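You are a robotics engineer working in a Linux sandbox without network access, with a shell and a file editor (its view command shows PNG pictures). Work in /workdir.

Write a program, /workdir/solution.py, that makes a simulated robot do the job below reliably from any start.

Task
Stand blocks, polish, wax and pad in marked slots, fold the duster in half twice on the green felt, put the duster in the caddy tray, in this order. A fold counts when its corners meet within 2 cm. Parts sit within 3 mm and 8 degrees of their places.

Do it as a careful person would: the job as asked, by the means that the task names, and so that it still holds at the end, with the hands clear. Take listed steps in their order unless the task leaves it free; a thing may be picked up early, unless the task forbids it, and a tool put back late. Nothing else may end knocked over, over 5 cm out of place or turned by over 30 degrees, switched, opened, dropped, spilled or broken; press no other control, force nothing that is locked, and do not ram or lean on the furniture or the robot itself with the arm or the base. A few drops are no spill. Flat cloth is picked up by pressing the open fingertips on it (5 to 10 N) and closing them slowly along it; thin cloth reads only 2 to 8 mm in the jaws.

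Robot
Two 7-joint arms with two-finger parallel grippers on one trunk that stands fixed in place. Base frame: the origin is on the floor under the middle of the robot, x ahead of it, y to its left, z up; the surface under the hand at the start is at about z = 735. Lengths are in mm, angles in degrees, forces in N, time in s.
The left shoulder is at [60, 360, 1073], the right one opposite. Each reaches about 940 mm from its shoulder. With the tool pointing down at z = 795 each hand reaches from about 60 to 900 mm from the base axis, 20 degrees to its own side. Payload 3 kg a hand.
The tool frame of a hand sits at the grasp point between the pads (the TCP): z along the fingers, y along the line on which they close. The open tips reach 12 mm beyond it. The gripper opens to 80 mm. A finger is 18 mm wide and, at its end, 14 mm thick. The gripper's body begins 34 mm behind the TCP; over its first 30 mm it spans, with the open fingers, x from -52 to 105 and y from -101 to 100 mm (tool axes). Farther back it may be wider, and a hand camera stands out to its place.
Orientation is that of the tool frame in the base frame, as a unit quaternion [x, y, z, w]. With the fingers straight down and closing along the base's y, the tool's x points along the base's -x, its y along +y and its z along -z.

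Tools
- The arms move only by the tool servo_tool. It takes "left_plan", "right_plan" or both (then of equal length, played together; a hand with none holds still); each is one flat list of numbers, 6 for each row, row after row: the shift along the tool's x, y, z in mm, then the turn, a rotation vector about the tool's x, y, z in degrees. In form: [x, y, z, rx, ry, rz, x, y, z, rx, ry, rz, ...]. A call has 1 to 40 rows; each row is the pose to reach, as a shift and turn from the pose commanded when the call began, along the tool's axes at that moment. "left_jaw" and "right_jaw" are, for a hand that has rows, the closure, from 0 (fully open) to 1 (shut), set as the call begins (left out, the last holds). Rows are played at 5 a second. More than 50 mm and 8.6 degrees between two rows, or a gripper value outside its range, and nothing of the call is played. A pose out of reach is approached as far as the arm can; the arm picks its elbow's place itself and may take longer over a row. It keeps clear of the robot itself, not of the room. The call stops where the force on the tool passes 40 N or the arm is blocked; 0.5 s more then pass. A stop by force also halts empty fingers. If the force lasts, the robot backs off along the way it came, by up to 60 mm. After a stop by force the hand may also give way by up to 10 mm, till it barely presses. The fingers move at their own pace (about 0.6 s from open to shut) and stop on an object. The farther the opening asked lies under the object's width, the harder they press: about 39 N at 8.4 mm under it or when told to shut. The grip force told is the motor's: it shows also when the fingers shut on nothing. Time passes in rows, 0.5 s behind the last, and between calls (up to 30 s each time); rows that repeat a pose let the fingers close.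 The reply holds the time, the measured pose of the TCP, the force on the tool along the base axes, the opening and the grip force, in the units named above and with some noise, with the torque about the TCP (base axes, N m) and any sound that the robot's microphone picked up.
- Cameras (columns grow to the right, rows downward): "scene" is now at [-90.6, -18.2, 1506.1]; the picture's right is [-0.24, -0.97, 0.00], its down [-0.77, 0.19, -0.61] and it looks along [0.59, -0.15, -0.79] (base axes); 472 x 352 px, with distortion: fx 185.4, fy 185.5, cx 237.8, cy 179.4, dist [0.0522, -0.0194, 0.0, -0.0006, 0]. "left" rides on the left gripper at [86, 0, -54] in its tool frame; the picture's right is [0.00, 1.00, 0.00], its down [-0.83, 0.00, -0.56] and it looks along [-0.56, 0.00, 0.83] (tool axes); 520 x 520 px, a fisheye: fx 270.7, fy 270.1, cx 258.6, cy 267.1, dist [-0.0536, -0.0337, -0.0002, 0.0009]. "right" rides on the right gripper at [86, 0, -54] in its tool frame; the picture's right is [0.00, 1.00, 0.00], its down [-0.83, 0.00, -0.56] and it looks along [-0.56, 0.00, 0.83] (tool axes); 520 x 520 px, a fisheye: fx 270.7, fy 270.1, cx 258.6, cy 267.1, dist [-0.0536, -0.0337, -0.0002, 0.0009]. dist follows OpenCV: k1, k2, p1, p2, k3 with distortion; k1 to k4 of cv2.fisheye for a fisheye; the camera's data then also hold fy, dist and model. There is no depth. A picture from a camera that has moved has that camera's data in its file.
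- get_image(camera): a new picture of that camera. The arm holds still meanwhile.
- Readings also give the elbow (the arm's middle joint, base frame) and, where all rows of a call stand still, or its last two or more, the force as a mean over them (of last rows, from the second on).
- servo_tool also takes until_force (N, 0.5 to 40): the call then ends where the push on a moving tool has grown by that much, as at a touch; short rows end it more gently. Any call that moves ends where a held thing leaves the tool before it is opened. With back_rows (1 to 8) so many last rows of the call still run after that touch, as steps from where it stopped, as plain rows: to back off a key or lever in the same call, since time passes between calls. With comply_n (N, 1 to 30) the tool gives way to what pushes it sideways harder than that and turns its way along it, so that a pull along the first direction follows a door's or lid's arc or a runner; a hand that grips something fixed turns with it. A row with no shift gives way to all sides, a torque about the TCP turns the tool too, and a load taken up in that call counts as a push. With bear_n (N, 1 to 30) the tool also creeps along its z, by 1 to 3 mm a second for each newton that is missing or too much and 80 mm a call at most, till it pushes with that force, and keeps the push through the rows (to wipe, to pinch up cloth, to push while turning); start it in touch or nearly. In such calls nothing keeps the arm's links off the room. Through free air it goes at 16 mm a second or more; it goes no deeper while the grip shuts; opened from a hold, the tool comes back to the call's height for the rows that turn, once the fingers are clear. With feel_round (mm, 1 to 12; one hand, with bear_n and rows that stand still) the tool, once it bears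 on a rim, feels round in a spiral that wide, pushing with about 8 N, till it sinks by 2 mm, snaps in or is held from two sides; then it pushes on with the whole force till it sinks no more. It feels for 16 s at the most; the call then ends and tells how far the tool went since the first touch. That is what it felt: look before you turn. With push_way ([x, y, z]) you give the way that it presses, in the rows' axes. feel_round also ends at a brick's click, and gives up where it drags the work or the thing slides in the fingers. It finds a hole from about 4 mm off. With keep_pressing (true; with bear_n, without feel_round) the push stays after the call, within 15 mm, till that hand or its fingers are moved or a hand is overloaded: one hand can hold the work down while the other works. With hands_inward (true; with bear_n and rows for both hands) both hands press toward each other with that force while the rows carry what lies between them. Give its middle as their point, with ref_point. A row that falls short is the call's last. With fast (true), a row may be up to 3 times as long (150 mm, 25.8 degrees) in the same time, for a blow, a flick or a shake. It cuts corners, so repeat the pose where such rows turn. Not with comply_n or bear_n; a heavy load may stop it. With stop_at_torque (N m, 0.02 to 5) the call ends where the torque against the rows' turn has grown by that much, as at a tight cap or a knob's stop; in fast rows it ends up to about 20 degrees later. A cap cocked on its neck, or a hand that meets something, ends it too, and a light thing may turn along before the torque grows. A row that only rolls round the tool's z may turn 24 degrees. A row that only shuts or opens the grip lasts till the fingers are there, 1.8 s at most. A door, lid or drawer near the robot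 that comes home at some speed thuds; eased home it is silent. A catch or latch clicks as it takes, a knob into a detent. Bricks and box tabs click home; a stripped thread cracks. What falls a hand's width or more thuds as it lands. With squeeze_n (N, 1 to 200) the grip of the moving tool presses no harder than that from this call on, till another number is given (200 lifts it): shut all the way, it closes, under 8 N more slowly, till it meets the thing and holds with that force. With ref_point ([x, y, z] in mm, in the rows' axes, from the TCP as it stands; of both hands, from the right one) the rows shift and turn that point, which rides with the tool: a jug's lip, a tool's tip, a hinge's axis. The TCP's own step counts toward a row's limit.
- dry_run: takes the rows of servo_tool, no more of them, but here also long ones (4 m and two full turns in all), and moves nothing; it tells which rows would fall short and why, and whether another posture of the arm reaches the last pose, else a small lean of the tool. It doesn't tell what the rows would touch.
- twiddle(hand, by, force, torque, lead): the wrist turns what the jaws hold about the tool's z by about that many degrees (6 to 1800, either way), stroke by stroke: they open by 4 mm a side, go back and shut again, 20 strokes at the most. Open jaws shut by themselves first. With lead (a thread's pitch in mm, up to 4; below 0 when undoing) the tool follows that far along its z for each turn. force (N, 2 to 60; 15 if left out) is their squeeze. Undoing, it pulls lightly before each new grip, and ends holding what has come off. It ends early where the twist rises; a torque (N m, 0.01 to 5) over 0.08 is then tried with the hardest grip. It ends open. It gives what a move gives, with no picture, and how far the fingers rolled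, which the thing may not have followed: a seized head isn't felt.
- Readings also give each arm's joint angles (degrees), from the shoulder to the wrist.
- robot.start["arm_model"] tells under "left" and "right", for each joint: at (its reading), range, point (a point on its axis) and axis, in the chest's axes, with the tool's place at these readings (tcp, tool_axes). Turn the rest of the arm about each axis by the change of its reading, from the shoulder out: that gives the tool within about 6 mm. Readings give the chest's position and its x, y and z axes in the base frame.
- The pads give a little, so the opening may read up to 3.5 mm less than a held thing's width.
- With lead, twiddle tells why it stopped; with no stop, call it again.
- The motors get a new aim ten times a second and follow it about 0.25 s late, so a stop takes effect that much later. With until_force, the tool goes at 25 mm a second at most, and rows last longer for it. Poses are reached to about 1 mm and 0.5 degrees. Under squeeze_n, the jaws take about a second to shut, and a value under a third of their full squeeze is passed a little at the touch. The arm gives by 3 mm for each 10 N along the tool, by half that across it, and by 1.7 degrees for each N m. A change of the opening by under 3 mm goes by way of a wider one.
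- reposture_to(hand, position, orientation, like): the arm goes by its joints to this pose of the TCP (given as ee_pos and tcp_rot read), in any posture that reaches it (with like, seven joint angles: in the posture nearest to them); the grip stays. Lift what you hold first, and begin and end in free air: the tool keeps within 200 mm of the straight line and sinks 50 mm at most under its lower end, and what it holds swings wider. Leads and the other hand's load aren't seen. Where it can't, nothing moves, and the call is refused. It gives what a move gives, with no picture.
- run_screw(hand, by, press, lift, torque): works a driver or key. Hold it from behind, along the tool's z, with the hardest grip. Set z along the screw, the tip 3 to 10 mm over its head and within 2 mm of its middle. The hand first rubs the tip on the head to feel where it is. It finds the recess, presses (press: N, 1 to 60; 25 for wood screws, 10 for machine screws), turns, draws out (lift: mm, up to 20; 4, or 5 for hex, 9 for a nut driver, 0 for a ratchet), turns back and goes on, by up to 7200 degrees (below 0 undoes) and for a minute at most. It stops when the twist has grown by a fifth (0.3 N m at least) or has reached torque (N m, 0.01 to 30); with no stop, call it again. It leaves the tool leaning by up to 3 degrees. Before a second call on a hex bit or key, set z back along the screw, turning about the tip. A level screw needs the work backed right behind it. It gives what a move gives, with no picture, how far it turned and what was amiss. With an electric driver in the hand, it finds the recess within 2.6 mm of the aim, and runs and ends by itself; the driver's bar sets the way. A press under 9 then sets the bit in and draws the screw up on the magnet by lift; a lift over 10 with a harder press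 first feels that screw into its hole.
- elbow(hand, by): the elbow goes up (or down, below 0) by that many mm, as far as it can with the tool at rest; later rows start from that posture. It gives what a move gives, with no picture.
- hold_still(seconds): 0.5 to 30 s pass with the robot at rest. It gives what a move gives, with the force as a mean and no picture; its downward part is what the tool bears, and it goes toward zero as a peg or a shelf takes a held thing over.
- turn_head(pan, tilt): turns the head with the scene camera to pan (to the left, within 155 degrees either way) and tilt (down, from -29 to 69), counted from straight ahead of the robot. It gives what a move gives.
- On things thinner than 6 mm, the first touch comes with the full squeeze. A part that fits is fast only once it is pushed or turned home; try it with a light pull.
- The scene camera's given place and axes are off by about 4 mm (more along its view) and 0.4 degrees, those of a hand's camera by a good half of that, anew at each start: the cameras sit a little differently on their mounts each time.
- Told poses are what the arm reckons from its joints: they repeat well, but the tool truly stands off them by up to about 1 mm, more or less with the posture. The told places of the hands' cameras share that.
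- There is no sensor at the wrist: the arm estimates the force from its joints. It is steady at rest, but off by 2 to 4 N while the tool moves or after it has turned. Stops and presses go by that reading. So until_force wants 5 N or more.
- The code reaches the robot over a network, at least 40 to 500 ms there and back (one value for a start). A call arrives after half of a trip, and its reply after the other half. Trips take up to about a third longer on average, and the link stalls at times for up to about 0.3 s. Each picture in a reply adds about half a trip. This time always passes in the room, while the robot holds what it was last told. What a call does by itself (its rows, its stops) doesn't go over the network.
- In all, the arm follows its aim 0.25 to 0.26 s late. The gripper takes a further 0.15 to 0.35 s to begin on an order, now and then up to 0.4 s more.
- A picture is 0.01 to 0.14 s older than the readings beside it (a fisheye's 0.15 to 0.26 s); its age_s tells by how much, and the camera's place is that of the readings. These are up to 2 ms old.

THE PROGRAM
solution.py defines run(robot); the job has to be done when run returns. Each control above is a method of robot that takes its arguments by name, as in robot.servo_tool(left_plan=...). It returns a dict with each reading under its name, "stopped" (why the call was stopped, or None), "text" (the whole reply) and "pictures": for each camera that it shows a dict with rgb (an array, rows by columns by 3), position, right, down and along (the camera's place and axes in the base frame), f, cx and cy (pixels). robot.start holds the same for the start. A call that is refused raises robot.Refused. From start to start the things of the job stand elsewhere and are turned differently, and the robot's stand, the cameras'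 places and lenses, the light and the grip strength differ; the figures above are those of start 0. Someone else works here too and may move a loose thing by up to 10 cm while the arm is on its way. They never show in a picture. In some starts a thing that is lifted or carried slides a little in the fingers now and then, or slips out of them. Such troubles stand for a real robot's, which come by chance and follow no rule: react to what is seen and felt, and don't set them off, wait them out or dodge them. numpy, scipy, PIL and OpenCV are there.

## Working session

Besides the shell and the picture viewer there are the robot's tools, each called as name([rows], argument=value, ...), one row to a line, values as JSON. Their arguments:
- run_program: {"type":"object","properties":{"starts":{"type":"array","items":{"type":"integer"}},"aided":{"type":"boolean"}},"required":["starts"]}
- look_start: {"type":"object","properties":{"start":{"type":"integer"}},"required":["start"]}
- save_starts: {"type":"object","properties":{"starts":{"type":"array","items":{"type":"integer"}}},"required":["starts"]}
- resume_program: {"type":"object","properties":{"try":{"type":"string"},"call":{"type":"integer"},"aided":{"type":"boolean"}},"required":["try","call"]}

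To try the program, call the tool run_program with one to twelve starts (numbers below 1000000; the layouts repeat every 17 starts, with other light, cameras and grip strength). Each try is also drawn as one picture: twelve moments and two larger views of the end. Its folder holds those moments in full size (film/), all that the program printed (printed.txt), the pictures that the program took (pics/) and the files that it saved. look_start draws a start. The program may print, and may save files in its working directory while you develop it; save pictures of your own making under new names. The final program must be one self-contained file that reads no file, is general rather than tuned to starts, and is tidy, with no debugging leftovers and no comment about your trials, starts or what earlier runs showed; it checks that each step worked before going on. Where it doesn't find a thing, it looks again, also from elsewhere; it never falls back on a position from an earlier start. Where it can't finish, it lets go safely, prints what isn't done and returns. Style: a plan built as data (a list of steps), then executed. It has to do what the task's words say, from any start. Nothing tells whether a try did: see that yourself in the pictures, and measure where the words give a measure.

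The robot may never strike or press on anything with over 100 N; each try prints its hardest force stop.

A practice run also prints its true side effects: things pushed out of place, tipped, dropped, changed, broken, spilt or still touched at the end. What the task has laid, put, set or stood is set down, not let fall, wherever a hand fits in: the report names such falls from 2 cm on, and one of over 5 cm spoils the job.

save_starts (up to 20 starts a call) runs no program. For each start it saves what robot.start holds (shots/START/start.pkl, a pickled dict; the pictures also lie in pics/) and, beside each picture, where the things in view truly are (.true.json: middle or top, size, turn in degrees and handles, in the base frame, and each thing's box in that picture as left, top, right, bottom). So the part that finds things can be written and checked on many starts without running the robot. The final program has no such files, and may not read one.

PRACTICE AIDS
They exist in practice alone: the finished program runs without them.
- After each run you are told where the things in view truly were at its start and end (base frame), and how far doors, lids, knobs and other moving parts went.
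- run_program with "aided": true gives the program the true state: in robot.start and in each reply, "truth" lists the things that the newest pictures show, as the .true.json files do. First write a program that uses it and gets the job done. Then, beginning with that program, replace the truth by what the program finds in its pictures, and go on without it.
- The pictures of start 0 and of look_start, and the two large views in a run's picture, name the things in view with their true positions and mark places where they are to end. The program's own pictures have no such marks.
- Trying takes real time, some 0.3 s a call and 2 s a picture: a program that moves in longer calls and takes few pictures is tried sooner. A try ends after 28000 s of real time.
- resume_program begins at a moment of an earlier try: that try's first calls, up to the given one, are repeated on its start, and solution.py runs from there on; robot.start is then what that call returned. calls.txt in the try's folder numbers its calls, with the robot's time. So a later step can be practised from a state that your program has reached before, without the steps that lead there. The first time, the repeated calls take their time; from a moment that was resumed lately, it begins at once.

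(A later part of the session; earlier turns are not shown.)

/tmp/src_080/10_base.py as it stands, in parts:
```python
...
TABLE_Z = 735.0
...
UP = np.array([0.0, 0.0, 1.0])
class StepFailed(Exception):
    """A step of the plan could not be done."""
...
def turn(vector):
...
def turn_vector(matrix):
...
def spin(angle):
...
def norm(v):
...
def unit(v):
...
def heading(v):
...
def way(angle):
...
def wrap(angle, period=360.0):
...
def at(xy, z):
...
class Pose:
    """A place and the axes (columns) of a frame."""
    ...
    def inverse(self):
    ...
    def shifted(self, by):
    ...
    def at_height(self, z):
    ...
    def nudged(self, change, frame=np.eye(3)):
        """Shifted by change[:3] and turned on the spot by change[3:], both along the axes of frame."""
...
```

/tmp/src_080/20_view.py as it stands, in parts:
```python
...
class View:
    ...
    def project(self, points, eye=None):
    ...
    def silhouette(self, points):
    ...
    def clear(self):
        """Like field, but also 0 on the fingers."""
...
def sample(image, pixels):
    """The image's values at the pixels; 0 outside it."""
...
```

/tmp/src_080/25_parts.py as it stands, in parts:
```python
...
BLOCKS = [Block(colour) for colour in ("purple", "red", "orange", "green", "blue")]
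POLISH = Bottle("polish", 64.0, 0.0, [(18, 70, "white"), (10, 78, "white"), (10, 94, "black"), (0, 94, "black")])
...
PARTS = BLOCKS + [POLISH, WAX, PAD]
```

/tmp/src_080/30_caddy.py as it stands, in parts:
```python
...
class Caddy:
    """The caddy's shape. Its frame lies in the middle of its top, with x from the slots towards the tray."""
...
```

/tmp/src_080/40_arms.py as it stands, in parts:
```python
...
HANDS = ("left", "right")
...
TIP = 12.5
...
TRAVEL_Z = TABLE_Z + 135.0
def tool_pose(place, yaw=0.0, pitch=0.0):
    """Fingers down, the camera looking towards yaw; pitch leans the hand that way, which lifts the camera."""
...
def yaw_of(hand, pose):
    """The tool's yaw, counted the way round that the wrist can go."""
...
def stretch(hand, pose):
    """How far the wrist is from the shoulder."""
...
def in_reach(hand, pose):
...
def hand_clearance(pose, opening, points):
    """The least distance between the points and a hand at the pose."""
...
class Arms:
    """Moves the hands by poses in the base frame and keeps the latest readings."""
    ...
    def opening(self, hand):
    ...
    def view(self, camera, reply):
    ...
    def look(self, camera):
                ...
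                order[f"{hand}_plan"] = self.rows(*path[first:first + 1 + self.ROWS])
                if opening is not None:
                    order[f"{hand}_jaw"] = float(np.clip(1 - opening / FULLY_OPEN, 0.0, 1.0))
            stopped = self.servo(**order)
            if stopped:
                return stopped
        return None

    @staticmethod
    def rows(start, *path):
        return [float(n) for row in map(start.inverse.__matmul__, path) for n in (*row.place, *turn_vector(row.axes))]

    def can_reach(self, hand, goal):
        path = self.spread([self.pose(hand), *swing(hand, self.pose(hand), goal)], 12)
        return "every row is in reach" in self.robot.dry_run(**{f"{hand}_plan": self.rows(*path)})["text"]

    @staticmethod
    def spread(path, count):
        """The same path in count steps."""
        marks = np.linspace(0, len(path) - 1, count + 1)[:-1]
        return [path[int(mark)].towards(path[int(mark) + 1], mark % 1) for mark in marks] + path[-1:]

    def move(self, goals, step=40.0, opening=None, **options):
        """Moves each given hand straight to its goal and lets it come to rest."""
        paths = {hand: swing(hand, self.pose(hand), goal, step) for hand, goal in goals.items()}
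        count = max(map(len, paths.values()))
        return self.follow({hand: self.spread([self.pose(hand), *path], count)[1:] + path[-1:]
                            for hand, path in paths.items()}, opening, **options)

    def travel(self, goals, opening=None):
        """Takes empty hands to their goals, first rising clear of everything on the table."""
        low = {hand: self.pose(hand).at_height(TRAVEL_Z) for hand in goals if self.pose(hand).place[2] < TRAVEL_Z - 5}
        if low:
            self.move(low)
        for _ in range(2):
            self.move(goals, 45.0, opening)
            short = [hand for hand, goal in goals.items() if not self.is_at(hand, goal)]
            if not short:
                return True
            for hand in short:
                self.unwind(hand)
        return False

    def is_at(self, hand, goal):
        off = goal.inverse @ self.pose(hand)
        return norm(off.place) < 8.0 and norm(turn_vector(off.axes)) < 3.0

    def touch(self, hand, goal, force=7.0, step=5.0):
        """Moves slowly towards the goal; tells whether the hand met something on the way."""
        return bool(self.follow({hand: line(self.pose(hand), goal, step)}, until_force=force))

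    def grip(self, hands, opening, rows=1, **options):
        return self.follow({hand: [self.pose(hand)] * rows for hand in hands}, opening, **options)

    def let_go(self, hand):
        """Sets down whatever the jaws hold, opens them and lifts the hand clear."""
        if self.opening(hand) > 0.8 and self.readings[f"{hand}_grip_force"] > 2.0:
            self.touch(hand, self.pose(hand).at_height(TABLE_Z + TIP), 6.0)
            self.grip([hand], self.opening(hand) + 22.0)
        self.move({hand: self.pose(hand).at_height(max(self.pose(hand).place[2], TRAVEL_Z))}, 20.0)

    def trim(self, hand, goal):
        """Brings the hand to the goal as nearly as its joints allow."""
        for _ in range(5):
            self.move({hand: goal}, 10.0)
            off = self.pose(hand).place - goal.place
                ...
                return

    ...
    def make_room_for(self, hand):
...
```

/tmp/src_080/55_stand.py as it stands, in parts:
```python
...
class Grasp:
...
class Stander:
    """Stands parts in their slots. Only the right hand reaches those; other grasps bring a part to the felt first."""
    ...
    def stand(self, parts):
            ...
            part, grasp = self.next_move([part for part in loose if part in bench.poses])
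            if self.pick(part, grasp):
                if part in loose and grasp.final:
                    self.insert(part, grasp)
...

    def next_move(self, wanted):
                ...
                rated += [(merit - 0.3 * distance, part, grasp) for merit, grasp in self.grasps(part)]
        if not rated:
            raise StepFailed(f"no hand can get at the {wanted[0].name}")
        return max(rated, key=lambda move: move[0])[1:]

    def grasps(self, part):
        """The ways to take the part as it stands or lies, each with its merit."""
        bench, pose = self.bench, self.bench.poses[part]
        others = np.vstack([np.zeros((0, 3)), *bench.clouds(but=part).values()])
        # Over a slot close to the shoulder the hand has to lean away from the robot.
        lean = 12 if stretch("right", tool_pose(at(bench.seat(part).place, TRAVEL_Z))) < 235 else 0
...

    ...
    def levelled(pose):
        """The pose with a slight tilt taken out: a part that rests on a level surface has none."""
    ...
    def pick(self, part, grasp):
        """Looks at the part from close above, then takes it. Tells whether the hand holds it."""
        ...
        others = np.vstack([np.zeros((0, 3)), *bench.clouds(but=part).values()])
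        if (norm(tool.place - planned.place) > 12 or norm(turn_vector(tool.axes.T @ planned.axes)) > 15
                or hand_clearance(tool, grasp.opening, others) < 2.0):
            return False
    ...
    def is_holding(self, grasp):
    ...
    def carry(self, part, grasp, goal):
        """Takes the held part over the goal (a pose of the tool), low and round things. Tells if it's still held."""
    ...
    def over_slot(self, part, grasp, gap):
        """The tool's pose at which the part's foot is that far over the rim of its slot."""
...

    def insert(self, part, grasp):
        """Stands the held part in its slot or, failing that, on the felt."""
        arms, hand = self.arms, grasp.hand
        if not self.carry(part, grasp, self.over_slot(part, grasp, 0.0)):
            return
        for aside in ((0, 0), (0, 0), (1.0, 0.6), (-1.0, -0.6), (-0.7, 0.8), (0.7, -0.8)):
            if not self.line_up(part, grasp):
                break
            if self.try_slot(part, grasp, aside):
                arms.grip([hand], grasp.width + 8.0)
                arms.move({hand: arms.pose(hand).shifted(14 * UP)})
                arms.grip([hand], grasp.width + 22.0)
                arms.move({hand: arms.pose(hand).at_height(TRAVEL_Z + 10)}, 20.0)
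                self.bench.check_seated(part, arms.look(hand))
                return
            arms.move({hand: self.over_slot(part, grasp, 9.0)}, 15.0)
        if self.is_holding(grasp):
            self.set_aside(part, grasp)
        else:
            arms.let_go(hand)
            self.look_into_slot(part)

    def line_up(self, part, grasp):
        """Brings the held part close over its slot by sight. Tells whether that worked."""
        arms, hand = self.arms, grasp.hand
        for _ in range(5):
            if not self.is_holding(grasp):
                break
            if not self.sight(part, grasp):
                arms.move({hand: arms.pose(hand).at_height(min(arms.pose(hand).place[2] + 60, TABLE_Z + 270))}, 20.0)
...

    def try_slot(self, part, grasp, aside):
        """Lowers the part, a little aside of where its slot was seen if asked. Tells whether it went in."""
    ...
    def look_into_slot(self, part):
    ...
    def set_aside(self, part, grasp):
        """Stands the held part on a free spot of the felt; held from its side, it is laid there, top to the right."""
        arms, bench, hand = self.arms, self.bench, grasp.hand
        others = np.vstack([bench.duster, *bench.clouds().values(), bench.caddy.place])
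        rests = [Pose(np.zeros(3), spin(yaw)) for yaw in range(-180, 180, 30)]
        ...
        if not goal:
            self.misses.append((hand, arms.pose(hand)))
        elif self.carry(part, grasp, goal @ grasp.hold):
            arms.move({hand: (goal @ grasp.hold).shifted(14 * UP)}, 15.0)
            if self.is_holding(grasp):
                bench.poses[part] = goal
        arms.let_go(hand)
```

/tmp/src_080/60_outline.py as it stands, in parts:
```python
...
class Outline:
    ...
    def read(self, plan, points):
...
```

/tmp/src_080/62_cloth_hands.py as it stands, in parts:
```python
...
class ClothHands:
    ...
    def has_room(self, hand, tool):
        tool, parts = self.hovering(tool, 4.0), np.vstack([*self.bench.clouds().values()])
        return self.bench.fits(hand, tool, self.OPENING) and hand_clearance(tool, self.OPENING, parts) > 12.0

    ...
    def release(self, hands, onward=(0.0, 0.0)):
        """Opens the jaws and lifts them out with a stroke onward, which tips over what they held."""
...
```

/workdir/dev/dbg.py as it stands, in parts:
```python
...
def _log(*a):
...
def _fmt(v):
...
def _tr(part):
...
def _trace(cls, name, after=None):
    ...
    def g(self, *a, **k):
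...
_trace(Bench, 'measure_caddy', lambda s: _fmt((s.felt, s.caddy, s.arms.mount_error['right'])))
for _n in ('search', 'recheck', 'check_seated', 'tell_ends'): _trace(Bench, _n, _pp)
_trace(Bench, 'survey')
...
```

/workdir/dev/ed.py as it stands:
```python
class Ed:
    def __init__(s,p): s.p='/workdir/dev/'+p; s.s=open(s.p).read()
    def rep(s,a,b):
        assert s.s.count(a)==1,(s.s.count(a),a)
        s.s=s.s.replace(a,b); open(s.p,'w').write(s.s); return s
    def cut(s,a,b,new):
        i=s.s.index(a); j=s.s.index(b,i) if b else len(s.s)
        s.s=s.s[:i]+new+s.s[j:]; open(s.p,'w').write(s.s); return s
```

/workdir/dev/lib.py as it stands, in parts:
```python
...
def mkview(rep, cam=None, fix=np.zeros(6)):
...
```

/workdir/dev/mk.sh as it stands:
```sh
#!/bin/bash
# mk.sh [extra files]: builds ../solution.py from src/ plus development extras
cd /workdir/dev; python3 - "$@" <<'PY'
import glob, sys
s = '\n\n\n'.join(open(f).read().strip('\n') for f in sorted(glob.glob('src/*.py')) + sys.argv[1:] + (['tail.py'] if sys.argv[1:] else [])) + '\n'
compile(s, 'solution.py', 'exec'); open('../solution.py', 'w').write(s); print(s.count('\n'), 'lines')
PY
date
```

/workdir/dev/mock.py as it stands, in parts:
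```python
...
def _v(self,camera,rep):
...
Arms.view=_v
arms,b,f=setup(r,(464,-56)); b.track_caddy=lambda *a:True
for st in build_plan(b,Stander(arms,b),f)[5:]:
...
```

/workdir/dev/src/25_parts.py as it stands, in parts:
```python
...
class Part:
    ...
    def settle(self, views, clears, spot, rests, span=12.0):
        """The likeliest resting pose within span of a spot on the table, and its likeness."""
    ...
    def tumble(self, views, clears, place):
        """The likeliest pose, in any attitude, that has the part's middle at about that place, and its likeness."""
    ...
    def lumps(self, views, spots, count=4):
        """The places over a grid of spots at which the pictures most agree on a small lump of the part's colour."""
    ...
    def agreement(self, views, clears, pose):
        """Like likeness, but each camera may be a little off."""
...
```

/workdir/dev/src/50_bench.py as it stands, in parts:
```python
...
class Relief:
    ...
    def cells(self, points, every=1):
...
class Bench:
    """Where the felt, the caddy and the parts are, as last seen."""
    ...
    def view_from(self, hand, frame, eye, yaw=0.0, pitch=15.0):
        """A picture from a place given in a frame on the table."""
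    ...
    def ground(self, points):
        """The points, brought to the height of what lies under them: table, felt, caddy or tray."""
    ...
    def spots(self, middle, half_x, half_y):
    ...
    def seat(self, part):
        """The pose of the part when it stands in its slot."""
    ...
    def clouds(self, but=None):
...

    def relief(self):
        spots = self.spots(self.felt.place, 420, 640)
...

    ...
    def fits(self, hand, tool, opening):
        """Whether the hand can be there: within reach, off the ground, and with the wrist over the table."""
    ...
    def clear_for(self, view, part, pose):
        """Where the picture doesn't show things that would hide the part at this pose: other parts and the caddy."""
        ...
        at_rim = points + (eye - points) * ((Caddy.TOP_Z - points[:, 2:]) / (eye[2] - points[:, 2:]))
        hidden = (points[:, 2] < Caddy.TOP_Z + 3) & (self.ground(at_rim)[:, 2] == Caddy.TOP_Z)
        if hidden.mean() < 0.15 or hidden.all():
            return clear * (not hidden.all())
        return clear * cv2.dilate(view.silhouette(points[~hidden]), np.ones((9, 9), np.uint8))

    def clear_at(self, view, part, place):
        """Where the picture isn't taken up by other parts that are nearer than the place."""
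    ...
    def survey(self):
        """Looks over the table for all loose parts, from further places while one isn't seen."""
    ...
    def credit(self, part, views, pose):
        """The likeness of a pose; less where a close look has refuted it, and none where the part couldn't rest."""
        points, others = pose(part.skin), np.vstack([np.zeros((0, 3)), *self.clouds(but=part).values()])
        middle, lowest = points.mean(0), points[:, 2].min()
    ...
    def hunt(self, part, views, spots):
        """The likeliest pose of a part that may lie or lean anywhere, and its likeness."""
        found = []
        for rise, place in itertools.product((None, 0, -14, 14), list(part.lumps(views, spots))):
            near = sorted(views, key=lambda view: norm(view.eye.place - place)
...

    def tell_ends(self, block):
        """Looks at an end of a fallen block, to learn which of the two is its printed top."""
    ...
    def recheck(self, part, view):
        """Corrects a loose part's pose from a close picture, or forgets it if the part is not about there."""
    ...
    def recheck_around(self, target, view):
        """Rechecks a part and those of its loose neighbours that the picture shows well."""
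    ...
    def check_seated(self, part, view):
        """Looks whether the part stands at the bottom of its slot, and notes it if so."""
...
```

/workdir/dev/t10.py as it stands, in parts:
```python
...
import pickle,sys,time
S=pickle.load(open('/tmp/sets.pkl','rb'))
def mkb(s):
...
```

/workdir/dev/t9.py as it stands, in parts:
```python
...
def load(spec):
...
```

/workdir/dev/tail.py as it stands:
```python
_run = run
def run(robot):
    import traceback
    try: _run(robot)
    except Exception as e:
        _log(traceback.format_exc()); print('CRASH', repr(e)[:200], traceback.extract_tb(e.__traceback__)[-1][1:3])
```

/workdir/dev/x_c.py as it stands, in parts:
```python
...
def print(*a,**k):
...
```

View /tmp/m.png

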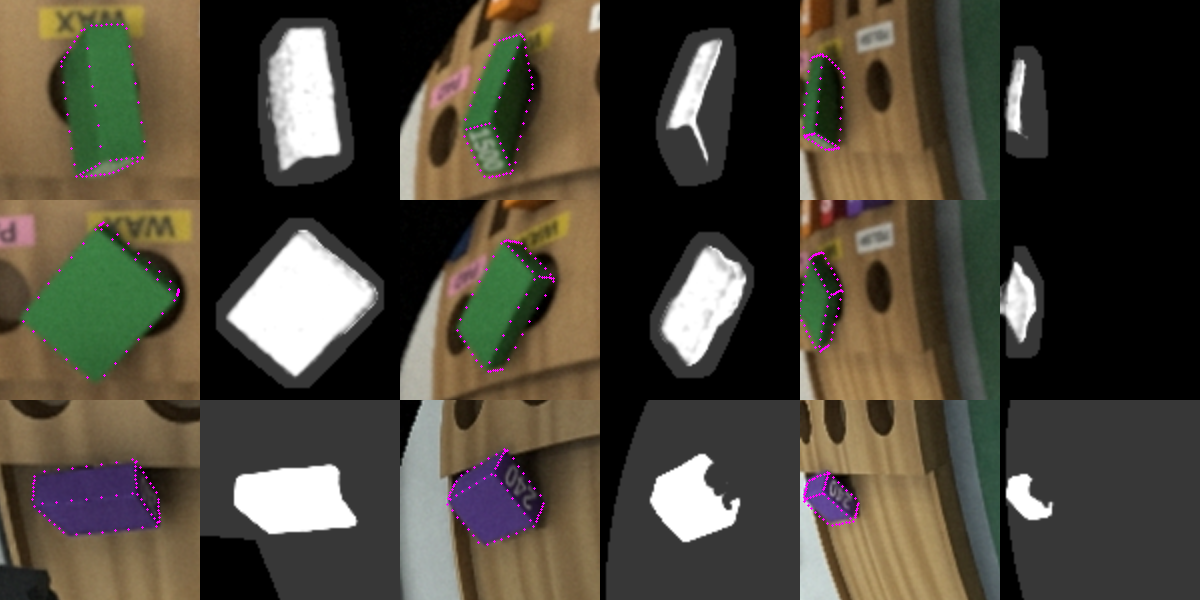

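```bash
cd /workdir/dev; python3 - <<'E'
from ed import Ed
e=Ed('src/50_bench.py')
e.rep("hidden = (points[:, 2] < Caddy.TOP_Z + 3)","hidden = (points[:, 2] < Caddy.TOP_Z - 1)").rep("view.silhouette(points[~hidden]), np.ones((9, 9)","view.silhouette(points[~hidden]), np.ones((9, 9)")
e.cut('        found = []\n        for rise, place in','    def tell_ends','''        def shown(place):
            return np.array([sample(view.clear, view.project(place)) for view in views])

        def match(place, rise=None):
            near = [views[i] for i in np.argsort([norm(view.eye.place - place) for view in views] - 1000 * shown(place))[:3]]
            clears = [self.clear_at(view, part, place) for view in near]
            if rise is None:
                pose, _ = part.settle(near, clears, self.ground(place), part.rests, 16.0)
                return self.credit(part, near, pose), pose, place
            pose, _ = part.tumble(near, clears, place + rise * UP)
            return 0.44 * min(shown(pose(part.middle * UP)).sum(), 2) * self.credit(part, near, pose), pose, place

        found = sorted(map(match, part.lumps(views, spots)), key=lambda entry: -entry[0])
        for (likeness, _, place), rise in itertools.product(found[:3], (0, -14, 14)):
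            if likeness > 0.08 and max(entry[0] for entry in found) < 0.5:
                found.append(match(place, rise))
        likeness, pose, _ = max(found, key=lambda entry: entry[0])
        return pose, likeness

''')
e=Ed('src/40_arms.py')
e.cut('    def let_go(','    def trim(','''    def let_go(self, hand):
        """Sets down whatever the jaws hold, opens them and lifts the hand clear. Gives the height of the release."""
        if self.opening(hand) > 0.8 and self.readings[f"{hand}_grip_force"] > 2.0:
            self.touch(hand, self.pose(hand).at_height(TABLE_Z + TIP), 6.0)
            self.grip([hand], self.opening(hand) + 22.0)
        height = self.pose(hand).place[2]
        self.move({hand: self.pose(hand).at_height(max(height, TRAVEL_Z))}, 20.0)
        return height

''')
e=Ed('src/50_bench.py')
e.rep('''    def relief(self):''','''    def others(self, part=None):
        """Points of all parts but this one."""
        return np.vstack([np.zeros((0, 3)), *self.clouds(but=part).values()])

    def relief(self):''')
e.rep("pose(part.skin), np.vstack([np.zeros((0, 3)), *self.clouds(but=part).values()])","pose(part.skin), self.others(part)")
Ed('src/62_cloth_hands.py').rep("np.vstack([*self.bench.clouds().values()])","self.bench.others()")
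e=Ed('src/55_stand.py')
e.rep('''            if self.pick(part, grasp):
''','''            if not grasp:
                self.nudge(part)
            elif self.pick(part, grasp):
''')
e.rep('''        if not rated:
            raise StepFailed(f"no hand can get at the {wanted[0].name}")
        return max(rated, key=lambda move: move[0])[1:]
''','''        return max(rated, key=lambda move: move[0], default=(0, wanted[0], None))[1:]
''')
e.cut('    def grasps(','    @staticmethod\n    def levelled','''    @staticmethod
    def holds(part, fallen, lean):
        """Poses of the tool on a part, each with the width between the jaws, whether it suits the slot, and a merit."""
        for yaw in range(0, 360, 90 if part in BLOCKS else 10):
            depth, width = part.SIZE[:2][::-1 if yaw % 180 else 1] if part in BLOCKS else (part.width, part.width)
            for slant, higher in itertools.product({0, lean}, (0, 6)):
                yield tool_pose((part.grip_height + higher) * UP, yaw, slant), width, slant == lean, -higher
            # A fallen part is taken above its middle, so that the fingertips stay off the table.
            for slant, merit in {-38: -3, -46: -2, 54: -5, -90: -25, 90: -25}.items() if fallen else ():
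                upwards = np.sign(slant) * way(yaw)
                over = 9.0 if part in BLOCKS else 2.0
                yield tool_pose(at(over * upwards, part.grip_height - 1), yaw, slant), width, False, merit
                if abs(slant) == 90:
                    shallow = tool_pose(at((depth / 2 if part in BLOCKS else 6.0) * upwards, part.middle), yaw, slant)
                    yield shallow, width, False, -32
                    if part in BLOCKS:
                        yield shallow @ Pose(np.zeros(3), spin(90)), part.height, False, -34

    def grasps(self, part):
        """The ways to take the part as it stands or lies, each with its merit."""
        bench, pose, others = self.bench, self.levelled(self.bench.poses[part]), self.bench.others(part)
        # Over a slot close to the shoulder the hand has to lean away from the robot.
        lean = 12 if stretch("right", tool_pose(at(bench.seat(part).place, TRAVEL_Z))) < 235 else 0
        for hold, width, suits, merit in self.holds(part, pose.tilt > 15, lean):
            tool = pose @ hold
            for hand in HANDS if tool.tilt > 122 else ():
                grasp = Grasp(hand, hold, width, suits and hand == "right" and width == part.width)
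                room = hand_clearance(tool, grasp.opening, others)
                if room > 3.0 and bench.fits(hand, tool, grasp.opening) and in_reach(hand, tool.at_height(TRAVEL_Z)):
                    twist = abs(yaw_of(hand, tool) - (90.0 if part not in BLOCKS and hand == "right" else 0.0))
                    missed = sum(hand == other and norm(tool.place - miss.place) < 15
                                 and norm(turn_vector(tool.axes.T @ miss.axes)) < 25 for other, miss in self.misses)
                    yield (merit + min(room, 14) + 0.5 * min(hand_clearance(tool, grasp.opening, bench.duster), 12)
                           + 9 * grasp.final - 0.012 * twist - 15 * missed - 0.1 * max(330 - stretch(hand, tool), 0)), grasp

    def nudge(self, part):
        """Presses shut fingers on a part that no grasp has room for, and draws it away from what hems it in."""
        arms, bench = self.arms, self.bench
        hand = "right" if bench.poses[part].place[1] < 50 else "left"
        arms.make_room_for(hand)
        bench.recheck(part, bench.view_from(hand, Pose(at(bench.poses[part].place, TABLE_Z), np.eye(3)), (-50, 0, 230)))
        if part not in bench.poses or any(self.grasps(part)):
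            return
        points = bench.poses.pop(part)(part.skin)
        relief, outwards = bench.relief(), way(np.arange(0, 360, 15))
        hemmed = [(relief.top[relief.cells(points[:, :2] + 25 * out)] > points[:, 2] + 3).mean() for out in outwards]
        away = at(unit(1e-4 * (bench.felt.place - points[0])[:2] - hemmed @ outwards), 0.0)
        tool = tool_pose(at(points.mean(0) - 8 * away, points[:, 2].max() + TIP + 8), wrap(heading(away) + 90, 180))
        if arms.travel({hand: tool.at_height(TRAVEL_Z)}, 6.0) and not arms.touch(hand, tool):
            arms.grip([hand], None, 8, bear_n=5.0)
            arms.move({hand: arms.pose(hand).shifted(44 * away)}, 4.0)
        arms.let_go(hand)

''')
e.rep('''        others = np.vstack([np.zeros((0, 3)), *bench.clouds(but=part).values()])
        if (norm(tool.place - planned''','''        if (norm(tool.place - planned''').rep("hand_clearance(tool, grasp.opening, others) < 2.0","hand_clearance(tool, grasp.opening, bench.others(part)) < 2.0")
e.cut('    def insert(','    def line_up(','''    def insert(self, part, grasp):
        """Stands the held part in its slot or, failing that, on the felt."""
        arms, hand = self.arms, grasp.hand
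        self.carry(part, grasp, self.over_slot(part, grasp, 0.0))
        for aside in ((0, 0), (0, 0), (1.0, 0.6), (-1.0, -0.6), (-0.7, 0.8), (0.7, -0.8)):
            if not self.line_up(part, grasp):
                break
            if self.try_slot(part, grasp, aside):
                self.leave_in_slot(part, grasp)
                return
            arms.move({hand: self.over_slot(part, grasp, 9.0)}, 15.0)
        if self.is_holding(grasp):
            self.set_aside(part, grasp)
            self.bench.poses.pop(part, None)
        else:
            arms.let_go(hand)
            if norm((arms.pose(hand).place - self.bench.seat(part).place)[:2]) < 60:
                self.look_into_slot(part)

    def leave_in_slot(self, part, grasp):
        """Opens the jaws as far as the neighbours allow, lifts the hand off and looks at the result."""
        arms, hand, others = self.arms, grasp.hand, self.bench.others(part)
        for height in (arms.pose(hand).place[2] + 14, TRAVEL_Z + 10):
            roomy = [more for more in (16, 22, 30) if hand_clearance(arms.pose(hand), grasp.width + more, others) > 2]
            arms.grip([hand], grasp.width + max(roomy, default=8))
            arms.move({hand: arms.pose(hand).at_height(height)}, 20.0)
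        self.bench.check_seated(part, arms.look(hand))

''')
e.rep("np.vstack([bench.duster, *bench.clouds().values(), bench.caddy.place])","np.vstack([bench.duster, bench.others(), bench.caddy.place])")
e.cut('''            self.misses.append((hand, arms.pose(hand)))
        elif''',None,'''            self.misses.append((hand, arms.pose(hand)))
            arms.let_go(hand)
        elif self.carry(part, grasp, goal @ grasp.hold):
            arms.move({hand: (goal @ grasp.hold).shifted(14 * UP)}, 15.0)
            if abs(arms.let_go(hand) - (goal @ grasp.hold).place[2]) < 5.0:
                bench.poses[part] = goal
''')
d=Ed('dbg.py')
d.rep("for _n in ('search', 'recheck',","for _n in ('search', 'hunt'): _trace(Bench, _n, lambda s, p, *a: _tr(p))\n_trace(Stander, 'nudge', lambda s, p: _tr(p))\nfor _n in ('recheck',")
E
cat > x_drop.py <<'E'
# test harness: opens the jaws at some point of a carry
_carry = Stander.carry; _done = set(); _follow = Arms.follow
def _dropping_follow(self, paths, *a, **k):
    job = _S.pop('drop', None)
    if not job: return _follow(self, paths, *a, **k)
    part, bench, rng = job; (h, path), = paths.items()
    ys = np.array([bench.caddy.inverse(p.place)[1] for p in path])
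    lo, hi = (-200, 150) if rng.random() < .75 else (150, 400)
    c = np.flatnonzero((ys > lo) & (ys < hi)); c = c[c > 3]; i = rng.choice(c) if len(c) else len(path) - 2
    if _follow(self, {h: path[:i + 1]}): return 'x'
    tip = rng.random() < .5
    if tip: self.move({h: self.pose(h).nudged(np.r_[0, 0, 6, 22 * way(rng.uniform(0, 360)), 0])})
    self.grip([h], self.opening(h) + 14); self.move({h: self.pose(h).at_height(900)}); self.grip([h], 0)
    _log('DROPPED', part.name, tip, bench.caddy.inverse(self.pose(h).place).round(), _tr(part)); return 'dropped'
Arms.follow = _dropping_follow
def _dropper(self, part, grasp, goal):
    rng = np.random.default_rng(int(abs(self.arms.pose(grasp.hand).place).sum() * 10))
    if part not in _done and grasp.final and goal.place[1] < self.bench.felt.place[1] - 200:
        _done.add(part)
        if rng.random() < (.4 if part in BLOCKS else 1 if part is POLISH else .6): _S['drop'] = (part, self.bench, rng)
    return _carry(self, part, grasp, goal)
Stander.carry = _dropper
_nm = Stander.next_move
def _limit(self, *a):
    if self.arms.readings['time'] > 1100: raise TimeoutError('parts time limit')
    return _nm(self, *a)
Stander.next_move = _limit
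E
cat x_parts.py; python3 t10.py 11 13 15 18 24
```

```text
def run(robot):
    arms = Arms(robot); bench = Bench(arms); st = Stander(arms, bench)
    bench.find_furniture()
    try:
        for p in (BLOCKS,[POLISH],[WAX],[PAD]): st.stand(p)
    except StepFailed as e: print(e)
    arms.make_room_for('right'); arms.park(*HANDS)
    arms.grip(HANDS, 80)
11 ('polish', [349.0, -424.0, 821.0], 90, 178.0) | 0.21 [-194  -88  -39] t0 | 0.25 [-99 298 -42] t45 12s
13 ('green block', [473.0, -381.0, 788.0], 60, -94.0) | 0.17 [-7 -1 11] t0 | 0.29 [-17   8  46] t159 26s
15 ('green block', [473.0, -405.0, 779.0], 90, -26.0) | 0.25 [-10  11  20] t0 | 0.49 [ 1 -1  0] t89 23s
18 ('purple block', [592.0, -538.0, 765.0], 90, -171.0) | 0.18 [-3  6  6] t0 | 0.42 [-1 -2 -1] t89 22s
24 ('polish', [404.0, -360.0, 806.0], 27, 25.0) | 0.19 [-140  270  -24] t0 | 0.25 [-152  231  -27] t48 9s
```

```bash
cd /workdir/dev; python3 - <<'E'
from ed import Ed
e=Ed('src/50_bench.py')
e.cut('        def match(place, rise=None):','    def tell_ends','''        def pictures(place):
            order = np.argsort([norm(view.eye.place - place) for view in views] - 1000 * shown(place))[:3]
            return [views[i] for i in order], [self.clear_at(views[i], part, place) for i in order]

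        found, promising = [], []
        for place in part.lumps(views, spots):
            near, clears = pictures(place)
            pose, likeness = part.settle(near, clears, self.ground(place), part.rests, 16.0)
            found.append((pose, self.credit(part, near, pose)))
            promising += [(place, near, clears)] * (likeness > 0.1)
        for rise, (place, near, clears) in itertools.product((0, -14, 14), promising):
            if all(likeness < 0.5 for _, likeness in found):
                pose, _ = part.tumble(near, clears, place + rise * UP)
                found.append((pose, 0.44 * min(shown(pose(part.middle * UP)).sum(), 2) * self.credit(part, near, pose)))
        return max(found, key=lambda match: match[1])

''')
E
python3 t10.py 13 24; python3 - <<'E'
from t10 import *
s=S[13]; b=mkb(s); views=[mkview(rd(f)) for f in s['files']][:5]; part=BLOCKS[3]
pose,sc=b.hunt(part,views,b.spots(b.felt.place,360,520))
for v in views: print(v.eye.place,part.agreement([v],[b.clear_for(v,part,pose)],pose),sample(v.clear,v.project(pose(part.skin))).mean())
print(pose(part.skin)[:,2].min(),pose(30*UP),s['seated'])
E
```

```text
13 ('green block', [473.0, -381.0, 788.0], 60, -94.0) | 0.17 [-7 -1 11] t0 | 0.29 [-17   8  46] t159 22s
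24 ('polish', [404.0, -360.0, 806.0], 27, 25.0) | 0.19 [-140  270  -24] t0 | 0.55 [ 0 -1  0] t26 3s
[ 366.   237.7 1027.3] 0.0 0.0
[ 537.6  167.9 1026.8] 0.0 0.0
[ 427.43  -14.71 1017.41] 0.010546209293555826 0.19997668
[ 405.93 -354.41 1025.81] 0.419734277728033 1.0
[ 526.63 -184.01  995.91] 0.025530855490964795 0.5208868
797.4656716032996 [ 455.79 -372.63  833.55] ['orange block']
```

```bash
cd /workdir/dev; ./mk.sh dbg.py x_drop.py x_parts.py; cat > mock2.py <<'E'
"""smoke test of the parts stage"""
import sys; sys.argv=['','1']
src=open('/workdir/dev/mock.py').read(); exec(src[:src.index('arms,b,f=setup')])
S=pickle.load(open('/tmp/sets.pkl','rb'))
for i in (25,24,22,13,18):
    s=S[i]; arms=Arms(r); b=Bench(arms); b.felt=Pose(s['felt'][0],turn(s['felt'][1])); b.caddy=Pose(s['caddy'][0],turn(s['caddy'][1]))
    b.slots=dict(zip([p.name for p in PARTS],Caddy.SLOTS+[h for h,_ in Caddy.HOLES])); b.poses={p:b.seat(p) for p in PARTS if p.name in s['seated']}
    part=next(p for p in PARTS if p.name==s['odd'][0]); st=Stander(arms,b)
    views=[_v(None,None,dict(rr=pickle.load(open(f,'rb')))) for f in s['files']]
    pose,sc=b.hunt(part,views,b.spots(b.felt.place,360,520)); b.poses[part]=pose
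    gs=sorted(st.grasps(part),key=lambda g:-g[0]); print(i,sc,len(gs),[(round(m),_fmt(g)) for m,g in gs[:2]])
    v=min(views,key=lambda v:norm(v.eye.place-pose.place)); b.recheck_around(part,v); print('  recheck',part in b.poses); b.poses[part]=pose
    b.recheck=lambda *a:None
    if gs:
        st.is_holding=lambda g:True; st.set_aside(part,gs[0][1]); st.leave_in_slot(part,gs[0][1]); b.poses[part]=pose; st.insert(part,gs[0][1]); b.poses[part]=pose
    st.grasps=lambda p:[]; arms.touch=lambda *a:False; st.nudge(part); print('  nudged',arms.pose('right').place-pose(part.middle*UP))
b.survey()
E
python3 mock2.py
```

```text
2253 lines
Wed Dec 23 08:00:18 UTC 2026
25 0.575757630631773 4 [(-18, 'G(right w20 False foot [-30.   0.  25.] up [57.3  0. ])'), (-20, 'G(right w20 False foot [30.  0. 25.] up [-57.3   0. ])')]
  recheck True
  nudged [  0.  36. 110.]
24 0.5480785511449416 58 [(20, 'G(left w36 False foot [ 0.  0. 64.] up [0. 0.])'), (20, 'G(left w36 False foot [ 0.  0. 64.] up [0. 0.])')]
  recheck True
  nudged [ 7.  33.2 74.5]
22 0.7003441839484145 12 [(18, 'G(right w36 False foot [43.9  0.  45.2] up [-41.2   0. ])'), (17, 'G(right w36 False foot [37.2  0.  50.9] up [-35.3   0. ])')]
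  recheck True
  nudged [  2.1  47.2 115. ]
13 0.29378182 0 []
  recheck True
  nudged [ 5.  35.7 36.4]
18 0.42258383393274657 1 [(-14, 'G(right w60 False foot [-0. 30. 10.] up [  0.  -57.3])')]
  recheck True
  nudged [  0.1 -36.  105.9]
```

```bash
cd /workdir/dev; python3 - <<'E'
from ed import Ed
Ed('src/55_stand.py').rep("""                           + 9 * grasp.final - 0.012 * twist - 15 * missed - 0.1 * max(330 - stretch(hand, tool), 0)), grasp""","""                           + 9 * grasp.final - 0.012 * twist - 15 * missed
                           - 0.1 * max(abs(stretch(hand, tool) - 485) - 155, 0)), grasp""")
E
./mk.sh dbg.py x_drop.py x_parts.py
```

```text
2254 lines
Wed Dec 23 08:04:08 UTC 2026
```

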